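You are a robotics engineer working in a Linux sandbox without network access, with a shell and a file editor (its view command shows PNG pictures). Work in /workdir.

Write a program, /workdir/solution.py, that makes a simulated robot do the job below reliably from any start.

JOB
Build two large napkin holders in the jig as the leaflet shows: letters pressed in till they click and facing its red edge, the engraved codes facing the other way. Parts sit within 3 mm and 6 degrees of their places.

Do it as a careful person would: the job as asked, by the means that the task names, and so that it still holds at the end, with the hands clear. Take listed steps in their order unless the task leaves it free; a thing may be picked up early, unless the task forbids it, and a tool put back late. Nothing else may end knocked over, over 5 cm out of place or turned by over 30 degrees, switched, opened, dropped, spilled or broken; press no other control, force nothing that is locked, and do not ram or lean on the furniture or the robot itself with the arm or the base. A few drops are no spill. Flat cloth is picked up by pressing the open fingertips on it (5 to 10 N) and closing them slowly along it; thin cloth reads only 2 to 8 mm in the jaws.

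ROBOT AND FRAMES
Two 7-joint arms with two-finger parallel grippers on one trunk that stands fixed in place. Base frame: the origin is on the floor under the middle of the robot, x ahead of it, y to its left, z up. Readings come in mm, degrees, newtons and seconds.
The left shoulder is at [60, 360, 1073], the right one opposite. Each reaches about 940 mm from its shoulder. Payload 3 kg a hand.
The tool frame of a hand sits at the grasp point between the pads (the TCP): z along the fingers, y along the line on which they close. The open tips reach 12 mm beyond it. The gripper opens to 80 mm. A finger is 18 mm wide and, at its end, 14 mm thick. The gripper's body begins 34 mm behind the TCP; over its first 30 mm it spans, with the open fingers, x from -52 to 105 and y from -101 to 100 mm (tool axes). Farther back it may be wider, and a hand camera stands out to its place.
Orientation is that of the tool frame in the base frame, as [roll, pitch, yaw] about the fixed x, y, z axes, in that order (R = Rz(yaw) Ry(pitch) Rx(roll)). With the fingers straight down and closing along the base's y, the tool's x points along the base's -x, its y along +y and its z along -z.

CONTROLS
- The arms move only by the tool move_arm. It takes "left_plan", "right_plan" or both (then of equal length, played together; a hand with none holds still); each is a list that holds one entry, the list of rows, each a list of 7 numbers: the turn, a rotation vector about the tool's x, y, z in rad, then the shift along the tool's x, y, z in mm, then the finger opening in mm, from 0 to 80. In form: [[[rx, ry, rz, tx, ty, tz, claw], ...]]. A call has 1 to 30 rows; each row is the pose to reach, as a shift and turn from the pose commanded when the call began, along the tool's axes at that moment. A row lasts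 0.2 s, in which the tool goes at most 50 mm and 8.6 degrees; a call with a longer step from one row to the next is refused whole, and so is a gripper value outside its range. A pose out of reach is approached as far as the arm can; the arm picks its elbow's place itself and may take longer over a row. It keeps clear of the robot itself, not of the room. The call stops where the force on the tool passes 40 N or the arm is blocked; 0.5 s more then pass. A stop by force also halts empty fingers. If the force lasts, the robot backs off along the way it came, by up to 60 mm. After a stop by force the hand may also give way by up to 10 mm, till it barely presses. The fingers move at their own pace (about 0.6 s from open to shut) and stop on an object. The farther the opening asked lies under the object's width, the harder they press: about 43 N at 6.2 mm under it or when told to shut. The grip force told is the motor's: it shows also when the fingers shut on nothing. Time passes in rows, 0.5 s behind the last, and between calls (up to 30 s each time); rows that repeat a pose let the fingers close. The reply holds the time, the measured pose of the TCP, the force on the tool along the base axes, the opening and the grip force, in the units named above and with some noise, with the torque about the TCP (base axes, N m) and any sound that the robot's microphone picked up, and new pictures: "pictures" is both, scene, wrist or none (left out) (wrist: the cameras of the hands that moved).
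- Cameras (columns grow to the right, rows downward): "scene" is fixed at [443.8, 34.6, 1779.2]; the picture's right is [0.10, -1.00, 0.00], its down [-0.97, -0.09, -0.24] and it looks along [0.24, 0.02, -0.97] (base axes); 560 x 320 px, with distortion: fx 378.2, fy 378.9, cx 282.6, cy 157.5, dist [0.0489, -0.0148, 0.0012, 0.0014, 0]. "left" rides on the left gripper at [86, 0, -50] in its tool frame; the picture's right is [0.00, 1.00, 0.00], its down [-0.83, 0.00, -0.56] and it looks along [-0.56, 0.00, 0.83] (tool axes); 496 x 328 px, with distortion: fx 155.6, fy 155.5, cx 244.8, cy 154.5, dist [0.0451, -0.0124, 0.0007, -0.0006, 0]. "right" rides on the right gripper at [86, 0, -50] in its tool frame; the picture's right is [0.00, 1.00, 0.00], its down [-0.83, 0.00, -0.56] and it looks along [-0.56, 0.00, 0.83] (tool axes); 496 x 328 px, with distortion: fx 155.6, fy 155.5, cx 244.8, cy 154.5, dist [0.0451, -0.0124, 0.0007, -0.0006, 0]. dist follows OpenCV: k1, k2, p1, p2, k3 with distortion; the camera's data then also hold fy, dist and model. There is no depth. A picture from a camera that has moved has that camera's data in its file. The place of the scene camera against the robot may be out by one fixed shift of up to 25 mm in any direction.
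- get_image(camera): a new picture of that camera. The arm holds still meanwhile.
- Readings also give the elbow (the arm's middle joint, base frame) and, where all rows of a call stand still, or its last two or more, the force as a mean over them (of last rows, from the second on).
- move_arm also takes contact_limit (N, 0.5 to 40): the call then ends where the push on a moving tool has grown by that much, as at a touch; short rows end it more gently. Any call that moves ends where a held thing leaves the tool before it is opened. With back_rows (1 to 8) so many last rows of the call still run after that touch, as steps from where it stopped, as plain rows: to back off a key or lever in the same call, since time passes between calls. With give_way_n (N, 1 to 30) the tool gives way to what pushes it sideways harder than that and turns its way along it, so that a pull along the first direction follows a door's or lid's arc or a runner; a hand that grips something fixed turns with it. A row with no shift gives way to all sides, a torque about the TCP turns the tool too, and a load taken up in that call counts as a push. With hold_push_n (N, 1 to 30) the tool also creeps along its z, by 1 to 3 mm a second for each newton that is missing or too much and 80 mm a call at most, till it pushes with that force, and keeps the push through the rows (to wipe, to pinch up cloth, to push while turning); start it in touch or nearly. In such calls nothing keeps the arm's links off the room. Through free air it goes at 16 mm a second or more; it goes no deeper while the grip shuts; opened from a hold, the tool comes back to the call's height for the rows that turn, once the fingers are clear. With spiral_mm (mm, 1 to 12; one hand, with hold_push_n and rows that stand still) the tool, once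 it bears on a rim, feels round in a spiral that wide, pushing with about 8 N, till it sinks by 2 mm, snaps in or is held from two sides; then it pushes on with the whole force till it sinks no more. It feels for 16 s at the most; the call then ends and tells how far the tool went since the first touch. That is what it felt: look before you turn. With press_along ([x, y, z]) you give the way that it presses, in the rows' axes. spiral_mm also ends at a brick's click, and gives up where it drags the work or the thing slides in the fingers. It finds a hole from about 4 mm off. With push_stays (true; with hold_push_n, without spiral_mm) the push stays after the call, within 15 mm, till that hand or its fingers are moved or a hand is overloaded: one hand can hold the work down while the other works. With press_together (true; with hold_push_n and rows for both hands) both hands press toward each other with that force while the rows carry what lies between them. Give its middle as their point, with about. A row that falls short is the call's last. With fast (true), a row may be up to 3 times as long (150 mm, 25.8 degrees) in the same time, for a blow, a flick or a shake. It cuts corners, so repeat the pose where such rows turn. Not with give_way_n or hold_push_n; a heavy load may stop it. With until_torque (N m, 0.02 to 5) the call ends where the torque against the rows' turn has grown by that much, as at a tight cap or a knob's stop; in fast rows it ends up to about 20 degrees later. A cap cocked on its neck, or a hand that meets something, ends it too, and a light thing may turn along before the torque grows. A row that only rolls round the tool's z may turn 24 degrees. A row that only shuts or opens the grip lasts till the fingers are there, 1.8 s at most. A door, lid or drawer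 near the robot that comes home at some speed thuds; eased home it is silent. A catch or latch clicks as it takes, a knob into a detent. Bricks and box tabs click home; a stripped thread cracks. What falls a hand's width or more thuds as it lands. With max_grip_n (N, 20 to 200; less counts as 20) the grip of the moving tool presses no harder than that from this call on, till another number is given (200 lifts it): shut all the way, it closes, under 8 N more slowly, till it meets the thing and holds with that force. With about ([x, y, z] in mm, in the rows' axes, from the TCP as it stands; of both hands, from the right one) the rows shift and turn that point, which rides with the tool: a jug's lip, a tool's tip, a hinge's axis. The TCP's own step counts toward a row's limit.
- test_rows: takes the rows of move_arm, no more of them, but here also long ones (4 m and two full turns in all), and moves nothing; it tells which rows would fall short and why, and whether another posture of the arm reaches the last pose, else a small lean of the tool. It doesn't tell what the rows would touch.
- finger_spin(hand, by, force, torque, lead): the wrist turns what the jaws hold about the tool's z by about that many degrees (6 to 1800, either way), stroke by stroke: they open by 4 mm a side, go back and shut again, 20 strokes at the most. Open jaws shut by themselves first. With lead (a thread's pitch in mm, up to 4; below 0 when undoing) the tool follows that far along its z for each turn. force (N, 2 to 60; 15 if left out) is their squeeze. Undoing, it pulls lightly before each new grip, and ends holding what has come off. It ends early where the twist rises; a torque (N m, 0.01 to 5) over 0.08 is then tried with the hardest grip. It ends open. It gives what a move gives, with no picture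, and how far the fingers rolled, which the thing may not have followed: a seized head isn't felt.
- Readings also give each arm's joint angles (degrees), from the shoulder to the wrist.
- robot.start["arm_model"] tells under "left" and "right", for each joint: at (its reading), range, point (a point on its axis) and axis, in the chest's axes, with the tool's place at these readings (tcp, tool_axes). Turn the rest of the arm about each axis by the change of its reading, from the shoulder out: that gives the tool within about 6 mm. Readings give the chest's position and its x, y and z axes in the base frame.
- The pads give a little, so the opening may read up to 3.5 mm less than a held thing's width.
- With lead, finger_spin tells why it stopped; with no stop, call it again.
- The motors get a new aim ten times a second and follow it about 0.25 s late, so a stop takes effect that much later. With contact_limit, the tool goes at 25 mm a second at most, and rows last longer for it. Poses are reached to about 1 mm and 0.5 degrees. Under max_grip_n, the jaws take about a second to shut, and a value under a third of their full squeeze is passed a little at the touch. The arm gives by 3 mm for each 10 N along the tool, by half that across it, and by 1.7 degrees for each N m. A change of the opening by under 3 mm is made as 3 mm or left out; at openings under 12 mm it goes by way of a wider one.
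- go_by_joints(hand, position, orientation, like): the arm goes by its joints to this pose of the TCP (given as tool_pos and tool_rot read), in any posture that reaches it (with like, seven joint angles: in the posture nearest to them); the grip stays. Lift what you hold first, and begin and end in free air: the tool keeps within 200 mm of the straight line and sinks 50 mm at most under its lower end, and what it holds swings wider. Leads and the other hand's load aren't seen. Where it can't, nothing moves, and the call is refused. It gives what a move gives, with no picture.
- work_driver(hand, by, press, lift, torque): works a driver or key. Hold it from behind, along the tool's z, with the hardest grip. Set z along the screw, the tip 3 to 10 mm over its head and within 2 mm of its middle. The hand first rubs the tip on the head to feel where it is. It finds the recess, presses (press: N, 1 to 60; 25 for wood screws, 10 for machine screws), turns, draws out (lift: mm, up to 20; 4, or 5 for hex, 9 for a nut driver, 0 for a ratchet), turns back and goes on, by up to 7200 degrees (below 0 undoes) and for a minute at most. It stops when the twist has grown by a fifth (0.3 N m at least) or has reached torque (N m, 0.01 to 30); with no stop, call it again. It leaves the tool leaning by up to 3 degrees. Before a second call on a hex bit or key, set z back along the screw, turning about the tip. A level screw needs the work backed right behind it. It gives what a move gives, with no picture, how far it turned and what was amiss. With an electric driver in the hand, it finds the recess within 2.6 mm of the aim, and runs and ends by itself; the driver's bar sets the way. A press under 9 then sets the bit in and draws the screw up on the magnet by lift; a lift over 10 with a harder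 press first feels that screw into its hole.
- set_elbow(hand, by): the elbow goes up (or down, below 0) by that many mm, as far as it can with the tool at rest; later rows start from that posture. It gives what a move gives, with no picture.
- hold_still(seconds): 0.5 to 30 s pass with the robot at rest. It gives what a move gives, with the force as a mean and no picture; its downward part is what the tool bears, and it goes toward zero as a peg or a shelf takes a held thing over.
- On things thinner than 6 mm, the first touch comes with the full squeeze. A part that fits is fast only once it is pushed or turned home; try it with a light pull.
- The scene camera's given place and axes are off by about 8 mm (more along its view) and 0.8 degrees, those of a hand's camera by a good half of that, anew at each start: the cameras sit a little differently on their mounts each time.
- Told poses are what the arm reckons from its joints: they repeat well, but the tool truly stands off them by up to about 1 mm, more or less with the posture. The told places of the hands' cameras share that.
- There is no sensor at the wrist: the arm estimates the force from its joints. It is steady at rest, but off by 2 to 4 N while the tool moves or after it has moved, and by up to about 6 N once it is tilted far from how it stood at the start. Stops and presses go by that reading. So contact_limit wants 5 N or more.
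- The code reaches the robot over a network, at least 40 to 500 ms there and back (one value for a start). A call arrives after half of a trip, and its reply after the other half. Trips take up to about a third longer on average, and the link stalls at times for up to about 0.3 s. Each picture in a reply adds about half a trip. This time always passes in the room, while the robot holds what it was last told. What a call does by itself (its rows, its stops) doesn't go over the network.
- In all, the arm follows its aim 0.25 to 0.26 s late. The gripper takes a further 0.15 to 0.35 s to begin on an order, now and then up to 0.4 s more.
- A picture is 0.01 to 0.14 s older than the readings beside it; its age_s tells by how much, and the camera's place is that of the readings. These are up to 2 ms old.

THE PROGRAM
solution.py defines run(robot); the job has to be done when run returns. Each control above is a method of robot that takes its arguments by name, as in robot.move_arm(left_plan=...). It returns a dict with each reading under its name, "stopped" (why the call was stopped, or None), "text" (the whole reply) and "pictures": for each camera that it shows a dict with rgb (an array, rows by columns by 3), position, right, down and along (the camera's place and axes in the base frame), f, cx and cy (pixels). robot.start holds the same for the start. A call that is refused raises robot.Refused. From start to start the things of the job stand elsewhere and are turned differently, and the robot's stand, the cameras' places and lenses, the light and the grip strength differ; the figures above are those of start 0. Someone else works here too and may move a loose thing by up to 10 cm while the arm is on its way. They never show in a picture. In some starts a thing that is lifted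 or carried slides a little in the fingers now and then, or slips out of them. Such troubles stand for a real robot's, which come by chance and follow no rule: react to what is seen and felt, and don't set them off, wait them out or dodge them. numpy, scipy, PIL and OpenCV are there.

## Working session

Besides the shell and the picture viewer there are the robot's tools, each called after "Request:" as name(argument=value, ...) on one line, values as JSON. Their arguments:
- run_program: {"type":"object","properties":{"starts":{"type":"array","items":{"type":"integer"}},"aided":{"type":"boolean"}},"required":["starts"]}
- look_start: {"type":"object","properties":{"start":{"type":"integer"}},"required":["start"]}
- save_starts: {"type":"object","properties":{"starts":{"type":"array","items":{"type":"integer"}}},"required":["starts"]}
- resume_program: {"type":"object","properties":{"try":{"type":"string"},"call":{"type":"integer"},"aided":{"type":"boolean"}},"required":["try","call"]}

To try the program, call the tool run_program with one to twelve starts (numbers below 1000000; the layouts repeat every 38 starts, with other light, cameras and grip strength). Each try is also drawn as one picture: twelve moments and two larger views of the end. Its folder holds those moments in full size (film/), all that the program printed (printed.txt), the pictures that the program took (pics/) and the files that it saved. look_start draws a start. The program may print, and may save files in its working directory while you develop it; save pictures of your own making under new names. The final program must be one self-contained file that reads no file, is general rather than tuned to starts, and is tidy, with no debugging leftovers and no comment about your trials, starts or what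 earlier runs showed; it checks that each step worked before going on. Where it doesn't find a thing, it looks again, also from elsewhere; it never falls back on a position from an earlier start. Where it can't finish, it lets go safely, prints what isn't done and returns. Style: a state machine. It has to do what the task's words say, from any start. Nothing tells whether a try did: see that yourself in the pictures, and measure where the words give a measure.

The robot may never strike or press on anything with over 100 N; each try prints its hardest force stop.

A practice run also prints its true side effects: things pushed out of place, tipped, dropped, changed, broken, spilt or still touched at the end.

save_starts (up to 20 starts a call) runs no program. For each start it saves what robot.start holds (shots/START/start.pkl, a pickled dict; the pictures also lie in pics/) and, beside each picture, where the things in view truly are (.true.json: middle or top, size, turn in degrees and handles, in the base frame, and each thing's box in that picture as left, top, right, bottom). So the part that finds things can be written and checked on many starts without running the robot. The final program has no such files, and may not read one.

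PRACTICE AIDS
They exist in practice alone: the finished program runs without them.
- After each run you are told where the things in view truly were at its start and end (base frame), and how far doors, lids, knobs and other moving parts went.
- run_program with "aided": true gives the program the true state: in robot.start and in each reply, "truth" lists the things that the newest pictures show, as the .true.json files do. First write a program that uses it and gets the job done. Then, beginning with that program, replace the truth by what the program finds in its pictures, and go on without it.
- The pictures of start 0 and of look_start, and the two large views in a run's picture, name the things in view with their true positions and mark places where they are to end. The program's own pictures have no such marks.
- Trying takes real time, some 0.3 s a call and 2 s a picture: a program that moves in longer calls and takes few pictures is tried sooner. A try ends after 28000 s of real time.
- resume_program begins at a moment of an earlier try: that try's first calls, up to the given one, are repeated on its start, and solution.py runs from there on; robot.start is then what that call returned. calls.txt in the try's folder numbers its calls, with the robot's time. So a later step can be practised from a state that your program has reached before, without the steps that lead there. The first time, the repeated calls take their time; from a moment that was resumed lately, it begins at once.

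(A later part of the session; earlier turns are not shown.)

```bash
cd /workdir; ls; wc -l src/*.py; cat src/1_geometry.py src/2_vision.py
```

```text
__pycache__
dev
pics
runs
shots
solution.py
src
src_old_0030
src_old_0200
start0
v
  181 src/1_geometry.py
  248 src/2_vision.py
  270 src/3_arm.py
  209 src/4_kit.py
  298 src/5_plates.py
  232 src/6_chars.py
  275 src/7_rescue.py
  139 src/8_job.py
 1852 total
"""Builds two napkin holders in the jig, each kit with the arm on its side.

Lengths are in mm and angles in degrees. Poses are 4 x 4 matrices. The frame of a part has u to
the right and v upward as one reads it, and w out of its face, in which the origin lies. The
jig's frame has u to the right, v away from the red edge and w up from the pockets' floor.
"""
from dataclasses import dataclass
from enum import Enum, auto
from functools import cached_property
from itertools import product

import cv2
import numpy as np
from scipy.ndimage import gaussian_filter1d, map_coordinates
from scipy.optimize import least_squares
from scipy.spatial.distance import cdist
from scipy.spatial.transform import Rotation


# ---------------------------------------------------------------- poses

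def shift(x=0.0, y=0.0, z=0.0):
    pose = np.eye(4)
    pose[:3, 3] = x, y, z
    return pose


def turn(axes, degrees):
    pose = np.eye(4)
    pose[:3, :3] = Rotation.from_euler(axes, degrees, degrees=True).as_matrix()
    return pose


def from_vector(vector):
    """The pose of a rotation vector in degrees followed by a shift."""
    pose = shift(*vector[3:6])
    pose[:3, :3] = cv2.Rodrigues(np.radians(vector[:3]))[0]
    return pose


def to_vector(pose):
    return np.r_[Rotation.from_matrix(pose[:3, :3]).as_rotvec(degrees=True), pose[:3, 3]]


inv = np.linalg.inv


def apply(pose, points):
    return np.asarray(points, float) @ pose[:3, :3].T + pose[:3, 3]


def gap(a, b):
    """Distance and angle between two poses."""
    vector = to_vector(inv(a) @ b)
    return np.linalg.norm(vector[3:]), np.linalg.norm(vector[:3])


def raised(pose, by):
    return shift(z=by) @ pose


def at_height(pose, z):
    return raised(pose, z - pose[2, 3])


def placed(pose, point):
    return shift(*point - pose[:3, 3]) @ pose


def unit(vector):
    return vector / (np.linalg.norm(vector, axis=-1, keepdims=True) + 1e-12)


def angle_between(a, b):
    return np.degrees(np.arccos(np.clip(unit(a) @ unit(b), -1, 1)))


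def heading(pose):
    return np.degrees(np.arctan2(pose[1, 0], pose[0, 0]))


def levelled(pose):
    return shift(*pose[:3, 3]) @ turn('z', heading(pose))


# ---------------------------------------------------------------- the parts

THICKNESS = 5.5                 # plates and characters
PIN_LENGTH = 4.5
FOOT_THICKNESS, FOOT_WIDTH = 9.0, 58.0
SLOT_U, SLOT_V, TAB_WIDTH = 42.0, 22.3, 27.0
PLATE_TOP, SHOULDER, TAB_END = 55.9, -47.4, -55.9
POCKET_U, FENCE_HEIGHT = 95.0, 5.0


def box(u, v, width, height):
    """A rectangle, clockwise."""
    return [(u + a * width / 2, v + b * height / 2) for a, b in ((-1, 1), (1, 1), (1, -1), (-1, -1))]


def oval(u, v, half_width, half_height):
    """An ellipse, counter-clockwise."""
    return [(u + half_width * np.cos(a), v + half_height * np.sin(a)) for a in np.arange(12) * np.pi / 6]


def mirrored(half):
    """A clockwise outline from its right half."""
    return list(half) + [(-u, v) for u, v in reversed(half)]


class Shape:
    """A flat face: bright inside its clockwise outlines and dark inside the others.

    `channel` names the colour that it is bright in. With `bright_walls` its sides have that
    colour too, so that only the edges which face away from a camera tell where it is.
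    """

    def __init__(self, outlines, step, holes=(), margin=4.0, channel='wood', bright_walls=False, thickness=THICKNESS):
        self.outlines = [np.array(outline, float) for outline in outlines]
        self.holes = np.array([(u, v, 0.0) for u, v in holes]).reshape(-1, 3)
        self.half = np.abs(np.vstack(self.outlines)).max(0)
        self.step, self.margin, self.channel, self.bright_walls = step, margin, channel, bright_walls
        self.thickness = thickness
        self.flip = shift(0, 0, -thickness) @ turn('y', 180)        # from the face's frame to the back's, and back
        points, tangents = [], []
        for outline in self.outlines:
            for a, b in zip(outline, np.roll(outline, -1, 0)):
                length = np.linalg.norm(b - a)
                inset = 0.8 if length > 5 else 0.0
                count = max(1, round((length - 2 * inset) / step))
                for t in inset + (np.arange(count) + 0.5) / count * (length - 2 * inset):
                    points.append([*(a + (b - a) * t / length), 0.0])
                    tangents.append([*((b - a) / length), 0.0])
        self.points, self.tangents = np.array(points), np.array(tangents)

    @cached_property
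    def back(self):
        """The shape as seen from behind."""
        return Shape([outline[::-1] * (-1, 1) for outline in self.outlines], self.step, self.holes[:, :2] * (-1, 1), thickness=self.thickness)

    def template(self, scale, angle):
        """The face as drawn at so many pixels a mm, and the mask of it and its margin."""
        outlines = [o @ turn('z', angle)[:2, :2].T * (scale, -scale) for o in self.outlines]
        half = np.ceil(np.abs(np.vstack(outlines)).max(0) + self.margin * scale).astype(int)
        size = 4 * (2 * half + 1)
        face = np.zeros(size[::-1], np.uint8)
        cv2.fillPoly(face, [np.round(4 * (o + half) + 1.5).astype(np.int32) for o in outlines], 255)
        face = cv2.resize(face, None, fx=0.25, fy=0.25, interpolation=cv2.INTER_AREA)
        mask = np.zeros_like(face)
        hull = cv2.convexHull(np.round(np.vstack(outlines) + half).astype(np.int32))
        cv2.fillPoly(mask, [hull], 1)
        cv2.polylines(mask, [hull], True, 1, max(1, round(2 * self.margin * scale)))
        return face.astype(np.float32) / 255, mask.astype(np.float32)


PLATE_OUTLINE = mirrored([(63, PLATE_TOP), (69, 54.3), (73.4, 49.9), (75, 43.9), (75, SHOULDER),
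                          (55.5, SHOULDER), (55.5, TAB_END), (28.5, TAB_END), (28.5, SHOULDER)])
DRILLED = Shape([PLATE_OUTLINE], 3.0, holes=[
    (-35.75, 49.1), (-5.9, 0.25), (1.85, 49.1), (36.8, 0.15), (-26.15, -9.3),
    (-20.15, -32.45), (-8.75, -8.85), (4.2, -31.65), (18.85, -9.3), (24.85, -32.45)])
ENGRAVED = Shape([PLATE_OUTLINE], 3.0)
FOOT = Shape([box(0, 0, 150, FOOT_WIDTH)] + [
    box(a * SLOT_U, b * SLOT_V, 27.2, 5.6)[::-1] for a in (-1, 1) for b in (-1, 1)], 2.5, thickness=FOOT_THICKNESS)
FENCES = Shape([fence for a in (-1, 1) for b in (-1, 1) for fence in (
    box(a * 63.6, b * 33.5, 23.4, 6.4), box(a * 79.7, b * 24.5, 6.2, 24.6))], 2.5, bright_walls=True)
RED_EDGE = Shape([box(0, 0, 378, 11.6)], 4.0, margin=8.0, channel='red')
PIN = Shape([mirrored([(0.5, 2.25), (1.4, 0.6), (1.4, -2.25)])], 0.6, margin=1.5)
LETTER_K = Shape([[(-17.3, 26.2), (-4.9, 26.2), (-4.9, 7.2), (4.1, 26.2), (17.0, 26.2), (5.4, 2.6),
                   (17.3, -26.3), (4.1, -26.3), (-3.0, -8.0), (-4.9, -11.8), (-4.9, -26.3),
                   (-17.3, -26.3)]], 1.2)
LETTER_N = Shape([[(-19.3, 26.2), (-3.8, 26.2), (5.3, -1.5), (5.3, 26.2), (19.3, 26.2), (19.3, -26.2),
                   (3.8, -26.2), (-5.3, 1.5), (-5.3, -26.2), (-19.3, -26.2)]], 1.2)
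DIGIT_5 = Shape([[(-10.0, 13.85), (9.0, 13.85), (9.0, 9.3), (-3.75, 9.3), (-3.75, 3.3), (-1.1, 4.0),
                  (1.8, 4.1), (5.3, 3.4), (8.2, 1.2), (9.8, -1.9), (10.1, -4.9), (9.7, -8.0),
                  (7.6, -11.3), (4.3, -13.3), (0.3, -13.9), (-4.0, -13.3), (-7.1, -11.6), (-9.2, -8.9),
                  (-9.8, -6.0), (-4.2, -5.9), (-2.6, -8.2), (0.1, -9.3), (2.8, -8.0), (4.2, -4.8),
                  (2.9, -1.6), (0.4, -0.5), (-2.2, -1.2), (-4.1, -2.8), (-10.0, -2.8)]], 1.0)
DIGIT_8 = Shape([mirrored([(1.5, 13.85), (4.15, 13.35), (7.4, 11.45), (9.3, 8.7), (9.65, 5.6), (8.9, 3.05),
                           (7.1, 0.7), (9.2, -1.85), (10.2, -5.45), (9.45, -8.9), (7.4, -11.65),
                           (4.3, -13.35), (1.5, -13.85)]),
                 oval(0, 5.9, 3.55, 3.3), oval(0, -5.2, 3.85, 4.05)], 1.0)


# ---------------------------------------------------------------- vision

BARS = [cv2.line(np.zeros((17, 17), np.uint8), (8 - a, 8 - b), (8 + a, 8 + b), 1) for a, b in (
    (8, 0), (8, 3), (6, 6), (3, 8), (0, 8), (-3, 8), (-6, 6), (-8, 3))]


def camera_pose(picture):
    pose = shift(*picture['position'])
    pose[:3, :3] = Rotation.from_matrix(np.array([picture['right'], picture['down'], picture['along']], float).T).as_matrix()
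    return pose


class View:
    """A picture with its camera's told pose, which `mount` corrects in the camera's own axes."""

    def __init__(self, picture, told, mount=np.eye(4), tool=None, opening=80.0):
        self.told, self.mount, self.tool = told, mount, tool
        self.focal = np.array([picture['f'], picture.get('fy', picture['f'])])
        self.centre = np.array([picture['cx'], picture['cy']])
        self.dist = picture.get('dist', np.zeros(5))
        self.rgb = np.asarray(picture['rgb'], np.float32) / 255
        red, green, blue = np.moveaxis(self.rgb, 2, 0)
        self.light = (red + green) / 2
        self.wood = np.minimum(red, green) - 0.8 * blue
        self.red = red - np.maximum(green, blue)
        self.free = np.zeros(red.shape, np.uint8)
        self.free[2:-2, 2:-2] = 1
        if tool is not None:
            self._mask_hand(opening)

    def _mask_hand(self, opening):
        def block(*sections):
            points = [(a * x, side * (opening / 2 + y), z) for x, ys, z in sections for y in ys for a in (-1, 1)]
            cv2.fillPoly(self.free, [cv2.convexHull(np.round(self.project(apply(self.tool, points))).astype(np.int32))], 0)

        for side in (-1, 1):
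            block((9.5, (0, 14.5), 12), (9.5, (0, 14.5), -9))
            block((9.5, (7, 14.5), -9), (12, (12, 31), -36))
        self.free[int(self.project(apply(self.tool, (34, 0, -34)))[1]):] = 0

    @property
    def pose(self):
        return self.told @ self.mount

    def project(self, points, pose=None):
        """Pixels of points in the base frame; those out of sight land far outside the picture."""
        pose = self.pose if pose is None else pose
        q = (points - pose[:3, 3]) @ pose[:3, :3]
        depth = np.maximum(q[..., 2], 1.0)
        x, y = q[..., 0] / depth, q[..., 1] / depth
        k1, k2, p1, p2 = self.dist[:4]
        r = np.minimum(x * x + y * y, 4.0)
        radial = 1 + k1 * r + k2 * r * r
        pixels = np.stack([x * radial + 2 * p1 * x * y + p2 * (r + 2 * x * x),
                           y * radial + p1 * (r + 2 * y * y) + 2 * p2 * x * y], -1) * self.focal + self.centre
        return np.where(((q[..., 2] > 1) & (r < 4))[..., None], pixels, -1e3)

    def sees(self, pixels):
        return map_coordinates(self.free, [pixels[..., 1], pixels[..., 0]], order=0) > 0

    def flatten(self, channel, plane, half, scale):
        """A channel as it lies on a plane, v upward, and where it is seen."""
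        n = np.round(np.array(half) * scale).astype(int)
        u, v = np.meshgrid(np.arange(-n[0], n[0] + 1) / scale, np.arange(n[1], -n[1] - 1, -1) / scale)
        pixels = self.project(apply(plane, np.dstack([u, v, 0 * u]))).astype(np.float32)
        return cv2.remap(channel, pixels, None, cv2.INTER_LINEAR), cv2.remap(self.free, pixels, None, cv2.INTER_NEAREST) > 0

    def search(self, shape, plane, reach, angles=(0,), scale=1.0):
        """Matches of a shape on a plane, within reach of its origin: (score, pose), best first."""
        image, seen = self.flatten(getattr(self, shape.channel), plane, [reach + np.hypot(*shape.half) + shape.margin + 2] * 2, scale)
        seen = seen.astype(np.float32)
        image = image * seen
        middle = np.array(image.shape) // 2
        n = int(reach * scale)
        window = np.s_[middle[0] - n:middle[0] + n + 1, middle[1] - n:middle[1] + n + 1]
        scores = []
        for angle in angles:
            face, mask = shape.template(scale, angle)
            face = cv2.GaussianBlur(face, (0, 0), 0.7) * mask
            count, t, tt, i, ii, it = (cv2.filter2D(a, -1, b)[window].astype(float) for a, b in (
                (seen, mask), (seen, face), (seen, face * face), (image, mask), (image * image, mask), (image, face)))
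            count = np.maximum(count, 1)
            spread = np.maximum(tt - t * t / count, 0.02 * count) * (np.maximum(ii - i * i / count, 0) + 0.01 ** 2 * count)
            scores.append((it - t * i / count) / np.sqrt(spread) * np.minimum(1, count / mask.sum() / 0.8))
        best, which = np.max(scores, 0), np.argmax(scores, 0)
        matches = []
        for _ in range(4):
            row, column = np.unravel_index(best.argmax(), best.shape)
            matches.append((best[row, column], plane @ shift((column - n) / scale, (n - row) / scale) @ turn('z', angles[which[row, column]])))
            cv2.circle(best, (int(column), int(row)), int(shape.half.min() * scale), -1.0, -1)
        return matches

    def edges(self, shape, pose, reach, chosen):
        """Where the outline's points are seen: (points, pixels, normals, weights) and how many were sought."""
        points = shape.points[chosen]
        pixels = self.project(apply(pose, points))
        along = self.project(apply(pose, points + 0.5 * shape.tangents[chosen])) - pixels
        along /= np.linalg.norm(along, axis=1, keepdims=True) + 1e-9
        normals = np.c_[along[:, 1], -along[:, 0]]
        offsets = np.arange(-reach - 1.5, reach + 1.51, 0.25)
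        rays = pixels[:, None] + offsets[None, :, None] * normals[:, None]
        visible = self.sees(pixels) & self.sees(pixels - 2 * normals) & self.sees(pixels + normals)
        if shape.bright_walls:
            visible &= np.cross(shape.tangents[chosen], apply(inv(pose), self.pose[:3, 3]) - points)[:, 2] < 5
        image = getattr(self, shape.channel)
        profile = np.mean([map_coordinates(image, np.moveaxis((rays + d * along[:, None])[..., ::-1], 2, 0), order=1, mode='nearest')
                           for d in (-0.7, 0, 0.7)], 0)
        fall = -4 * gaussian_filter1d(profile, 2.2, axis=1, order=1, mode='nearest')
        peak = 6 + (fall * np.exp(-0.5 * (offsets / (1.2 * reach)) ** 2))[:, 6:-6].argmax(1)
        rows = np.arange(len(points))
        for _ in range(2):
            peak += np.sign(fall[rows, peak + 1] - fall[rows, peak - 1]).astype(int) * (
                np.maximum(fall[rows, peak + 1], fall[rows, peak - 1]) > fall[rows, peak])
        a, b, c = (fall[rows, peak + k] for k in (-1, 0, 1))
        offset = offsets[peak] + 0.125 * (c - a) / np.maximum(2 * b - a - c, 1e-6)
        strong = np.percentile(b[visible], 75) if visible.any() else 1.0
        found = visible & (b >= np.maximum(a, c)) & (b > max(0.012, 0.25 * strong))
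        seen = pixels + offset[:, None] * normals
        return (points[found], seen[found], normals[found], np.minimum(b[found] / strong, 1)), visible.sum()

    def spots(self, points, pose, reach):
        """Where dark holes are seen, in the form of `edges`, as two marks each."""
        found, seen = [], []
        for point, pixel in zip(points, self.project(apply(pose, points))):
            radius = 1.6 * self.focal[0] / np.linalg.norm(apply(pose, point) - self.pose[:3, 3])
            n = int(reach + radius + 5)
            if not self.sees(pixel + np.array(box(0, 0, 2 * radius + 5, 2 * radius + 5))).all():
                continue
            corner = np.round(pixel) - n
            patch = cv2.getRectSubPix(self.light, (2 * n + 1, 2 * n + 1), tuple(np.round(pixel)))
            dark = 1 - patch / np.maximum(cv2.morphologyEx(cv2.GaussianBlur(patch, (0, 0), 0.7), cv2.MORPH_CLOSE, np.ones((int(radius + 3) * 2 + 1,) * 2)), 0.02)
            grid = np.dstack(np.meshgrid(np.arange(2 * n + 1), np.arange(2 * n + 1)))
            smooth = cv2.GaussianBlur(dark, (0, 0), 0.5 * radius)
            at = grid.reshape(-1, 2)[(smooth * (np.linalg.norm(grid - n, axis=2) <= reach + 1)).argmax()]
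            depth = dark[at[1], at[0]]
            if depth < 0.2:
                continue
            for _ in range(3):
                weight = np.clip(dark - 0.4 * depth, 0, None) * (np.linalg.norm(grid - at, axis=2) < radius + 2)
                at = (weight[..., None] * grid).sum((0, 1)) / weight.sum()
            found += [point] * 2
            seen += [corner + at] * 2
        return (np.reshape(found, (-1, 3)), np.reshape(seen, (-1, 2)), np.tile(np.eye(2), (len(found) // 2, 1)), np.full(len(found), 6.0))

    def match_holes(self, holes, guess, reach, spread):
        """The pose near the guess at which a pattern of holes falls on dark dots."""
        scale, half = 2.0, np.abs(holes[:, :2]).max(0) + reach + 8
        image, seen = self.flatten(self.light, guess, half, scale)
        around = cv2.morphologyEx(cv2.GaussianBlur(image, (0, 0), 1.0), cv2.MORPH_CLOSE, np.ones((17, 17)))
        dark = cv2.GaussianBlur(1 - image / np.maximum(around, 0.02), (0, 0), 1.6)
        dark -= np.max([cv2.morphologyEx(dark, cv2.MORPH_OPEN, bar) for bar in BARS], 0)
        dark *= cv2.erode(seen.astype(np.uint8), np.ones((9, 9)))
        rows, columns = np.nonzero((dark == cv2.dilate(dark, np.ones((9, 9)))) & (dark > 0.08))
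        if len(rows) < 3:
            return guess
        dots = np.c_[columns - image.shape[1] // 2, image.shape[0] // 2 - rows, 0 * rows] / scale
        worth = np.minimum(dark[rows, columns] / 0.25, 1)

        def merit(pose):
            return (worth * np.exp(-(cdist(apply(pose, holes), dots) / 3) ** 2)).max(1).sum()

        turned = [turn('z', angle) for angle in np.arange(-12, 13, 3)]
        tries = [shift(*(dot - hole)) @ pose for pose in turned for hole in apply(pose, holes) for dot in dots
                 if np.linalg.norm(dot - hole) <= reach]
        if not tries:
            return guess
        distances = cdist(apply(max(tries, key=merit), holes), dots)
        paired = distances.min(1) < 5
        pixels = self.project(apply(guess, dots[distances.argmin(1)[paired]]))
        x = np.zeros(6)
        for tolerance in (50.0, 2.0):
            x = solve(lambda x: (pixels - self.project(apply(guess @ from_vector(x), holes[paired]))).ravel(), np.ones(pixels.size), x, spread, tolerance)
        return guess @ from_vector(x)

    def misses(self, marks, pose, camera=None):
        points, pixels, normals, _ = marks
        return ((pixels - self.project(apply(pose, points), camera)) * normals).sum(1)


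def solve(misses, weights, start, spread, scale):
    """Robust least squares. `spread` is how far each unknown may be expected to lie from zero."""
    x, spread = np.array(start, float), np.asarray(spread, float)
    for _ in range(4):
        r = misses(x)
        slopes = np.array([(misses(x + step) - r) * 100 for step in np.eye(len(x)) / 100]).T
        w = weights / (1 + (r / scale) ** 2) ** 2 / 0.3 ** 2
        x -= np.linalg.solve(slopes.T @ (w[:, None] * slopes) + np.diag(spread ** -2), slopes.T @ (w * r) + x / spread ** 2)
    return x


FLAT = (0.02, 0.02, 10, 10, 10, 0.02)           # spreads: turns about and shifts along u, v, w
LYING = (0.15, 0.15, 10, 10, 10, 0.5)
FREE = (3, 3, 10, 10, 10, 4)


class Fit:
    """The pose of a shape from its edges and holes in views, and the share of them that agree."""

    def __init__(self, shape, views, guess, spread=LYING, reach=4.0, where=None, holes=None):
        chosen = np.ones(len(shape.points), bool) if where is None else where(shape.points, shape.tangents)
        holes = shape.holes if holes is None else holes
        x = np.zeros(7)
        for r in [r for r in (10.0, 6.0, 4.0, 2.5) if r <= reach] + [1.5, 1.5]:
            pose = guess @ from_vector(x)
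            edges, sought = zip(*(view.edges(shape, pose, r, chosen) for view in views))
            spots = [view.spots(holes if r <= 4 else holes[:0], pose, r) for view in views]
            self.marks = [tuple(np.concatenate(pair) for pair in zip(e, s)) for e, s in zip(edges, spots)]
            is_edge = np.concatenate([np.r_[np.ones(len(e[0])), np.zeros(len(s[0]))] for e, s in zip(edges, spots)])

            def misses(x):
                pose = guess @ from_vector(x)
                return np.concatenate([view.misses(m, pose) for view, m in zip(views, self.marks)]) - x[6] * is_edge

            x = solve(misses, np.concatenate([m[3] for m in self.marks]), x, (*spread, 0.15), 0.5 * r)
        self.pose, self.bloom = guess @ from_vector(x), x[6]
        good = np.abs(misses(x)) < 0.7
        self.share = (good * is_edge).sum() / max(sum(sought), 0.3 * chosen.sum() * len(views), 1)
        self.holes = int((good * (1 - is_edge)).sum()) // 2
        self.scatter = np.median(np.abs(misses(x))) if len(good) else np.inf


def fit_drilled(view, guess, reach=15.0, spread=FREE):
    return Fit(DRILLED, [view], view.match_holes(DRILLED.holes, guess, reach, spread), spread, 2.5)


def calibrate(sightings, height=None):
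    """The mount that makes views agree, the things' poses and the scatter in pixels that is left.

    `sightings` holds (shape, view, fit) of things that lie flat and still, at that height if it is
    known. Each view may also be a little off by itself, as the arm's told poses are.
    """
    poses = {shape: at_height(levelled(fit.pose), height or fit.pose[2, 3]) for shape, _, fit in sightings}
    views = list(dict.fromkeys(view for _, view, _ in sightings))

    def misses(x):
        mount, *errors = [from_vector(vector) for vector in x[1:].reshape(-1, 6)]
        things = {shape: pose @ error for (shape, pose), error in zip(poses.items(), errors)}
        cameras = {view: view.told @ error @ mount for view, error in zip(views, errors[len(poses):])}
        return np.concatenate([view.misses(fit.marks[0], things[shape], cameras[view]) for shape, view, fit in sightings]) - x[0]

    spread = (0.5,) + (0.4, 0.4, 0.4, 4, 4, 4) + (0.1, 0.1, 10, 10, 10, 0.1 if height else 10) * len(poses) + (0.07, 0.07, 0.07, 0.35, 0.35, 0.35) * len(views)
    x = np.zeros(len(spread))
    for scale in (20.0, 0.7):
        x = solve(misses, 0.2 * np.concatenate([fit.marks[0][3] for *_, fit in sightings]), x, spread, scale)
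    mount, *errors = [from_vector(vector) for vector in x[1:].reshape(-1, 6)]
    return mount, {shape: pose @ error for (shape, pose), error in zip(poses.items(), errors)}, np.median(np.abs(misses(x)))
```

```bash
cd /workdir; cat src/3_arm.py
```

```text
# ---------------------------------------------------------------- the arms

class Failed(Exception):
    """A step did not work."""


AHEAD = turn('z', -90)          # a frame in which v points away from the robot
TRAVEL_HEIGHT = 905.0
LONGEST_STRETCH = 715.0
WRIST_DOWN = np.array((20, 15, 0, 120, 0, 55, -120))            # postures, as joint angles
WRIST_AHEAD = np.array((30, 25, -5, 125, -135, 45, -20))
WRIST_INWARD = np.array((15, 0, 0, 135, 65, 35, 75))
WRIST_ROUND = np.array((45, 35, -38, 110, -20, 52, 110))
WRIST_LEANING = np.array((10, 20, -5, 115, 45, 55, -115))
SWING = ((0, 0, 0), (65, -35, 35), (50, 0, 55), (30, 0, 72), (0, 0, 75))     # from down to ahead: heading, yaw, tilt
WOBBLE = [shift(*(2.0 * (1 - k / 17) * np.array([np.cos(2.1 * k), np.sin(2.1 * k), (-1) ** k]))) for k in range(18)]


def by_corner(pose, side):
    """The tool's pose that puts a corner of the fingertips, toward the camera (1) or away from it (-1), at `pose`."""
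    return pose @ shift(-9 * side, 0, -12)


def line(start, end, step=45.0, angle=8.0):
    """Evenly spaced poses after `start`, up to `end`."""
    distance, degrees = gap(start, end)
    count = max(1, int(np.ceil(max(distance / step, degrees / angle))))
    vector = to_vector(inv(start) @ end)
    return [start @ from_vector(vector * k / count) for k in range(1, count + 1)]


class Arm:
    """One arm. `aim` is the pose last commanded and `pose` the one last measured.
    `load` is the part in the hand and `held` its pose in the tool's frame."""

    def __init__(self, robot, side):
        self.robot, self.side = robot, side
        self.sign = 1 if side == 'left' else -1
        self.chest, self.model = shift(*robot.start['chest position']), robot.start['arm_model'][side]
        self.shoulder = apply(self.chest, self.model['point'][0])
        self.mount = np.eye(4)
        self.claw, self.clicks = 80.0, 0
        self.load = self.held = None
        self.staging = (560, self.sign * 220, 1010)
        self.parking = shift(430, self.sign * 370, 1000) @ AHEAD @ self.hand(45)
        self.read(robot.start)
        self.aim = self.pose
        self.camera = inv(self.pose) @ camera_pose(robot.start['pictures'][side])

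    def read(self, reply, aim=None):
        self.pose = shift(*reply[f'{self.side}_tool_pos']) @ turn('xyz', reply[f'{self.side}_tool_rot'])
        self.force = np.array(reply[f'{self.side}_ft_force'])
        self.opening = reply[f'{self.side}_gripper_width']
        self.joints = np.array(reply[f'{self.side}_joint angles'])
        self.stopped, self.pictures = reply['stopped'], reply.get('pictures')
        self.aim = self.pose if self.stopped else aim
        self.clicks += 'snap' in reply['text']
        if self.load and (self.opening < 2 or 'left the tool' in reply['text']):
            self.unload(Status.ASTRAY)
            raise Failed(f'it slipped out of the {self.side} hand')

    # ------------------------------------------------------------ poses

    def hand(self, yaw=0.0, tilt=0.0, lean=0.0):
        """An orientation in a frame with w up. At zero the fingers point down and close along u,
        with the camera toward v. Yaw turns the camera outward, lean tips the fingers inward and
        tilt tips them toward v."""
        return turn('zyx', (self.sign * yaw, -self.sign * lean, tilt)) @ turn('xz', (180, 90))

    def pinch(self, u, v, depth, tilt):
        """The tool's pose on a face: closing along u, its lowest edge at (u, v) and that deep."""
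        return by_corner(shift(u, v, -depth) @ self.hand(0, tilt), 1 if tilt < 0 else -1)

    def attitude(self, pose):
        """How far the fingers are swung from straight down, as a rotation vector, and the yaw."""
        swing = unit(np.array([pose[1, 2], -pose[0, 2], 0])) * np.degrees(np.arccos(np.clip(-pose[2, 2], -1, 1)))
        yaw = self.sign * heading(from_vector(np.r_[-swing, 0, 0, 0]) @ pose)
        return np.r_[swing, (yaw + 55) % 360 - 55]

    def stretch(self, pose):
        """The distance from the shoulder to the wrist at this pose."""
        to_wrist = (self.shoulder - pose[:3, 3]) @ pose[:3, :3] + (0, 0, 207)
        return np.hypot(to_wrist[2], np.hypot(*to_wrist[:2]) - 88)

    def forward(self, joints):
        """The tool's pose at these joint angles."""
        pose, tool = self.chest, shift(*self.model['tcp'])
        tool[:3, :3] = np.transpose(self.model['tool_axes'])
        for point, axis, angle in zip(np.array(self.model['point']), np.array(self.model['axis']), joints - self.model['at']):
            pose = pose @ shift(*point) @ from_vector(np.r_[axis * angle, 0, 0, 0]) @ shift(*-point)
        return pose @ tool

    def solve_joints(self, pose, posture):
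        """The joint angles nearest to the posture that give the pose."""
        low, high = np.transpose(self.model['range']) + ((2,), (-2,))
        return least_squares(lambda q: np.r_[to_vector(inv(pose) @ self.forward(q)) * (3, 3, 3, 1, 1, 1), 0.003 * (q - posture)],
                             np.clip(posture, low + 1, high - 1), bounds=(low, high), max_nfev=60).x

    def least_tilt(self, pose_at, start=0.0, limit=LONGEST_STRETCH - 10):
        """The smallest tilt from `start` on at which the arm reaches `pose_at(tilt)`."""
        for tilt in np.arange(start, 70, 0.5):
            if self.stretch(pose_at(tilt)) <= limit:
                return tilt
        raise Failed(f'the {self.side} arm cannot reach that far')

    def facing(self, place, distance, yaw=0.0, tilt=0.0, lean=0.0):
        """A pose from which the camera sees the place beside the fingers."""
        return place @ self.hand(yaw, tilt, lean) @ shift(0.33 * distance - 86, 0, 50 - 0.95 * distance)

    def over(self, place, distance=130.0, yaw=0.0, tilt=20.0, lean=0.0):
        """Like `facing`, with more tilt where the reach asks for it."""
        tilt = self.least_tilt(lambda t: self.facing(place, distance, yaw, t, lean), tilt, LONGEST_STRETCH - 20)
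        return self.facing(place, distance, yaw, tilt, lean)

    @property
    def turned_up(self):
        """Whether the wrist is turned over, so that the fingers can point ahead."""
        return self.joints[4] < -75 and self.aim[0, 2] > 0.7

    # ------------------------------------------------------------ motions

    def play(self, poses, claw=None, **options):
        """Goes through the poses. False if something stopped the arm."""
        self.claw = self.claw if claw is None else claw
        for k in range(0, len(poses), 20):
            vectors = [to_vector(inv(self.aim) @ pose) for pose in poses[k:k + 20]]
            rows = [[float(x) for x in (*np.radians(v[:3]), *v[3:], self.claw)] for v in vectors]
            self.read(self.robot.move_arm(**{f'{self.side}_plan': [rows]}, **options), poses[k:k + 20][-1])
            if self.stopped:
                return False
        return True

    def move(self, *targets, step=45.0, angle=8.0):
        """Goes through free air, and checks that it got there."""
        for _ in range(2):
            poses = [p for a, b in zip((self.aim,) + targets, targets) for p in line(a, b, step, angle)]
            if not self.play(poses + poses[-1:]):
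                break
            distance, degrees = gap(self.aim, self.pose)
            if distance < 6 and degrees < 2:
                return
            note('off', to_vector(inv(self.aim) @ self.pose))
            self.aim, targets = self.pose, targets[-1:]
        raise Failed(f'the {self.side} arm did not get to its pose ({self.stopped or "out of reach"})')

    def sweep(self, target):
        """Poses that lead straight to the target and turn the way round that the wrist allows."""
        a, b = (np.r_[self.attitude(pose), pose[:3, 3]] for pose in (self.aim, target))
        count = int(max(np.linalg.norm((b - a)[:3]) + abs(b[3] - a[3]), np.linalg.norm((b - a)[4:]) / 5.5) / 8) + 1
        steps = [a + (b - a) * k / count for k in range(1, count)]
        return [from_vector(np.r_[x[:3], x[4:]]) @ AHEAD @ self.hand(x[3]) for x in steps] + [target]

    def rise(self, height):
        if self.aim[2, 3] < height - 1:
            self.move(at_height(self.aim, height))

    def travel(self, target, height=TRAVEL_HEIGHT):
        """Goes up, across and down."""
        self.rise(height)
        self.move(*self.sweep(at_height(target, max(height, target[2, 3]))))
        if target[2, 3] < height:
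            self.move(target)

    def by_joints(self, pose, posture):
        """Goes to the pose by the joints, in the posture nearest to that one. False if there is no way."""
        angles = Rotation.from_matrix(pose[:3, :3]).as_euler('xyz', degrees=True)
        try:
            reply = self.robot.go_by_joints(hand=self.side, position=pose[:3, 3].tolist(), orientation=angles.tolist(),
                                            like=self.solve_joints(pose, posture).tolist())
        except self.robot.Refused as e:
            note('refused', desc(pose), e)
            return False
        self.read(reply, pose)
        note('joints', self.side, self.joints.round(), '%.1f' % self.robot.dt)
        if self.stopped:
            raise Failed(f'the {self.side} arm was stopped ({self.stopped})')
        return True

    def repose(self, point, orientation, posture):
        """Goes to a point in free air, and there by the joints to that orientation and posture."""
        for x, outward, z in ((0, 0, 0), (-20, 30, 20), (20, -30, 30), (0, 60, 50)):
            self.move(placed(self.aim, np.add(point, (x, self.sign * outward, z))))
            if self.by_joints(placed(orientation, self.aim[:3, 3]), posture):
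                return
        raise Failed(f'the {self.side} wrist found no way to turn over')

    def by_steps(self, poses, posture):
        """Turns the wrist through poses at one place to a posture, in steps so short that the fingers stay near it."""
        self.move(*self.sweep(poses[0]))
        postures = np.linspace(self.joints, posture, len(poses))
        if not all(self.by_joints(pose, posture) for pose, posture in zip(poses[1:], postures[1:])):
            self.repose(raised(self.aim, 110)[:3, 3], poses[-1], posture)

    def swing(self, place, up):
        """Turns the fingers from down to ahead, or back."""
        poses = [place @ turn('z', self.sign * outward) @ self.hand(yaw, tilt) for outward, yaw, tilt in SWING]
        self.by_steps(poses if up else poses[::-1], WRIST_AHEAD if up else WRIST_DOWN - (0, 0, 0, 0, 0, 0, 45))

    def turn_up(self):
        if not self.turned_up:
            self.repose(self.staging, AHEAD @ self.hand(0, 70), WRIST_AHEAD)

    def park(self):
        """Takes the arm out of the way, in its plain posture."""
        if gap(self.aim, self.parking)[0] > 1:
            self.rise(960)
            if self.turned_up:
                self.move(shift(*self.staging) @ AHEAD @ self.hand(0, 70))
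            self.repose(self.staging, self.parking, WRIST_DOWN)
            self.move(self.parking)

    def lean(self, target, step=1.5):
        """Goes toward a target that lies a little inside something. Gives the pose at which it rests."""
        self.play(line(self.aim, target, step, 2.0) + [target] * 2)
        return self.pose

    def settle(self, target, tolerance=0.35):
        """Comes to rest at the target in fading wobbles, which free the joints of their friction.
        What is left of the error is the arm's sag, and goes into `aim`."""
        for k in range(6):
            self.move(*[target @ wobble for wobble in WOBBLE])
            error = self.pose[:3, 3] - target[:3, 3]
            if gap(self.pose, target)[1] > 0.7:
                self.aim = self.pose
            elif (np.abs(error) < tolerance).all():
                break
            else:
                self.aim = shift(*error / (k + 1)) @ self.aim

    def touch(self, place, v, tilt):
        """The pose of a level face, at the height at which the shut fingertips feel it."""
        tips = self.pinch(0, v, 0, tilt)
        self.move(raised(place, 3) @ tips)
        height = (self.lean(raised(place, -2.5) @ tips, 1) @ inv(tips))[2, 3]
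        note('touch', height - place[2, 3], self.force)
        self.move(raised(place, 8) @ tips)
        return at_height(place, height)

    # ------------------------------------------------------------ the fingers and the camera

    def grip(self, opening, force=200):
        """Opens or shuts the fingers."""
        self.play([self.aim] * 3, opening, max_grip_n=force)

    def seize(self, part, pose, width, force=200):
        """Shuts the fingers on the part at that pose, and checks that they hold something of that width."""
        before = self.claw
        self.grip(0, force)
        note('seize', part.name, self.opening, width)
        if not width - 3.5 < self.opening < width + 2:
            self.grip(min(max(before, width + 8), 80))
            raise Failed(f'the {self.side} hand did not get hold of it')
        self.load, self.held = part, inv(self.pose) @ pose
        part.status = Status.HELD

    def unload(self, status):
        self.load.pose, self.load.status = self.pose @ self.held, status
        self.load = None

    def release(self, opening, status):
        """Lets go of the load, which then has that status."""
        self.unload(status)
        self.grip(min(opening, 80))

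    def look(self):
        """Comes to rest and takes a picture."""
        self.play([self.aim], pictures='wrist')
        return View(self.pictures[self.side], self.pose @ self.camera, self.mount, self.pose, self.opening)
```

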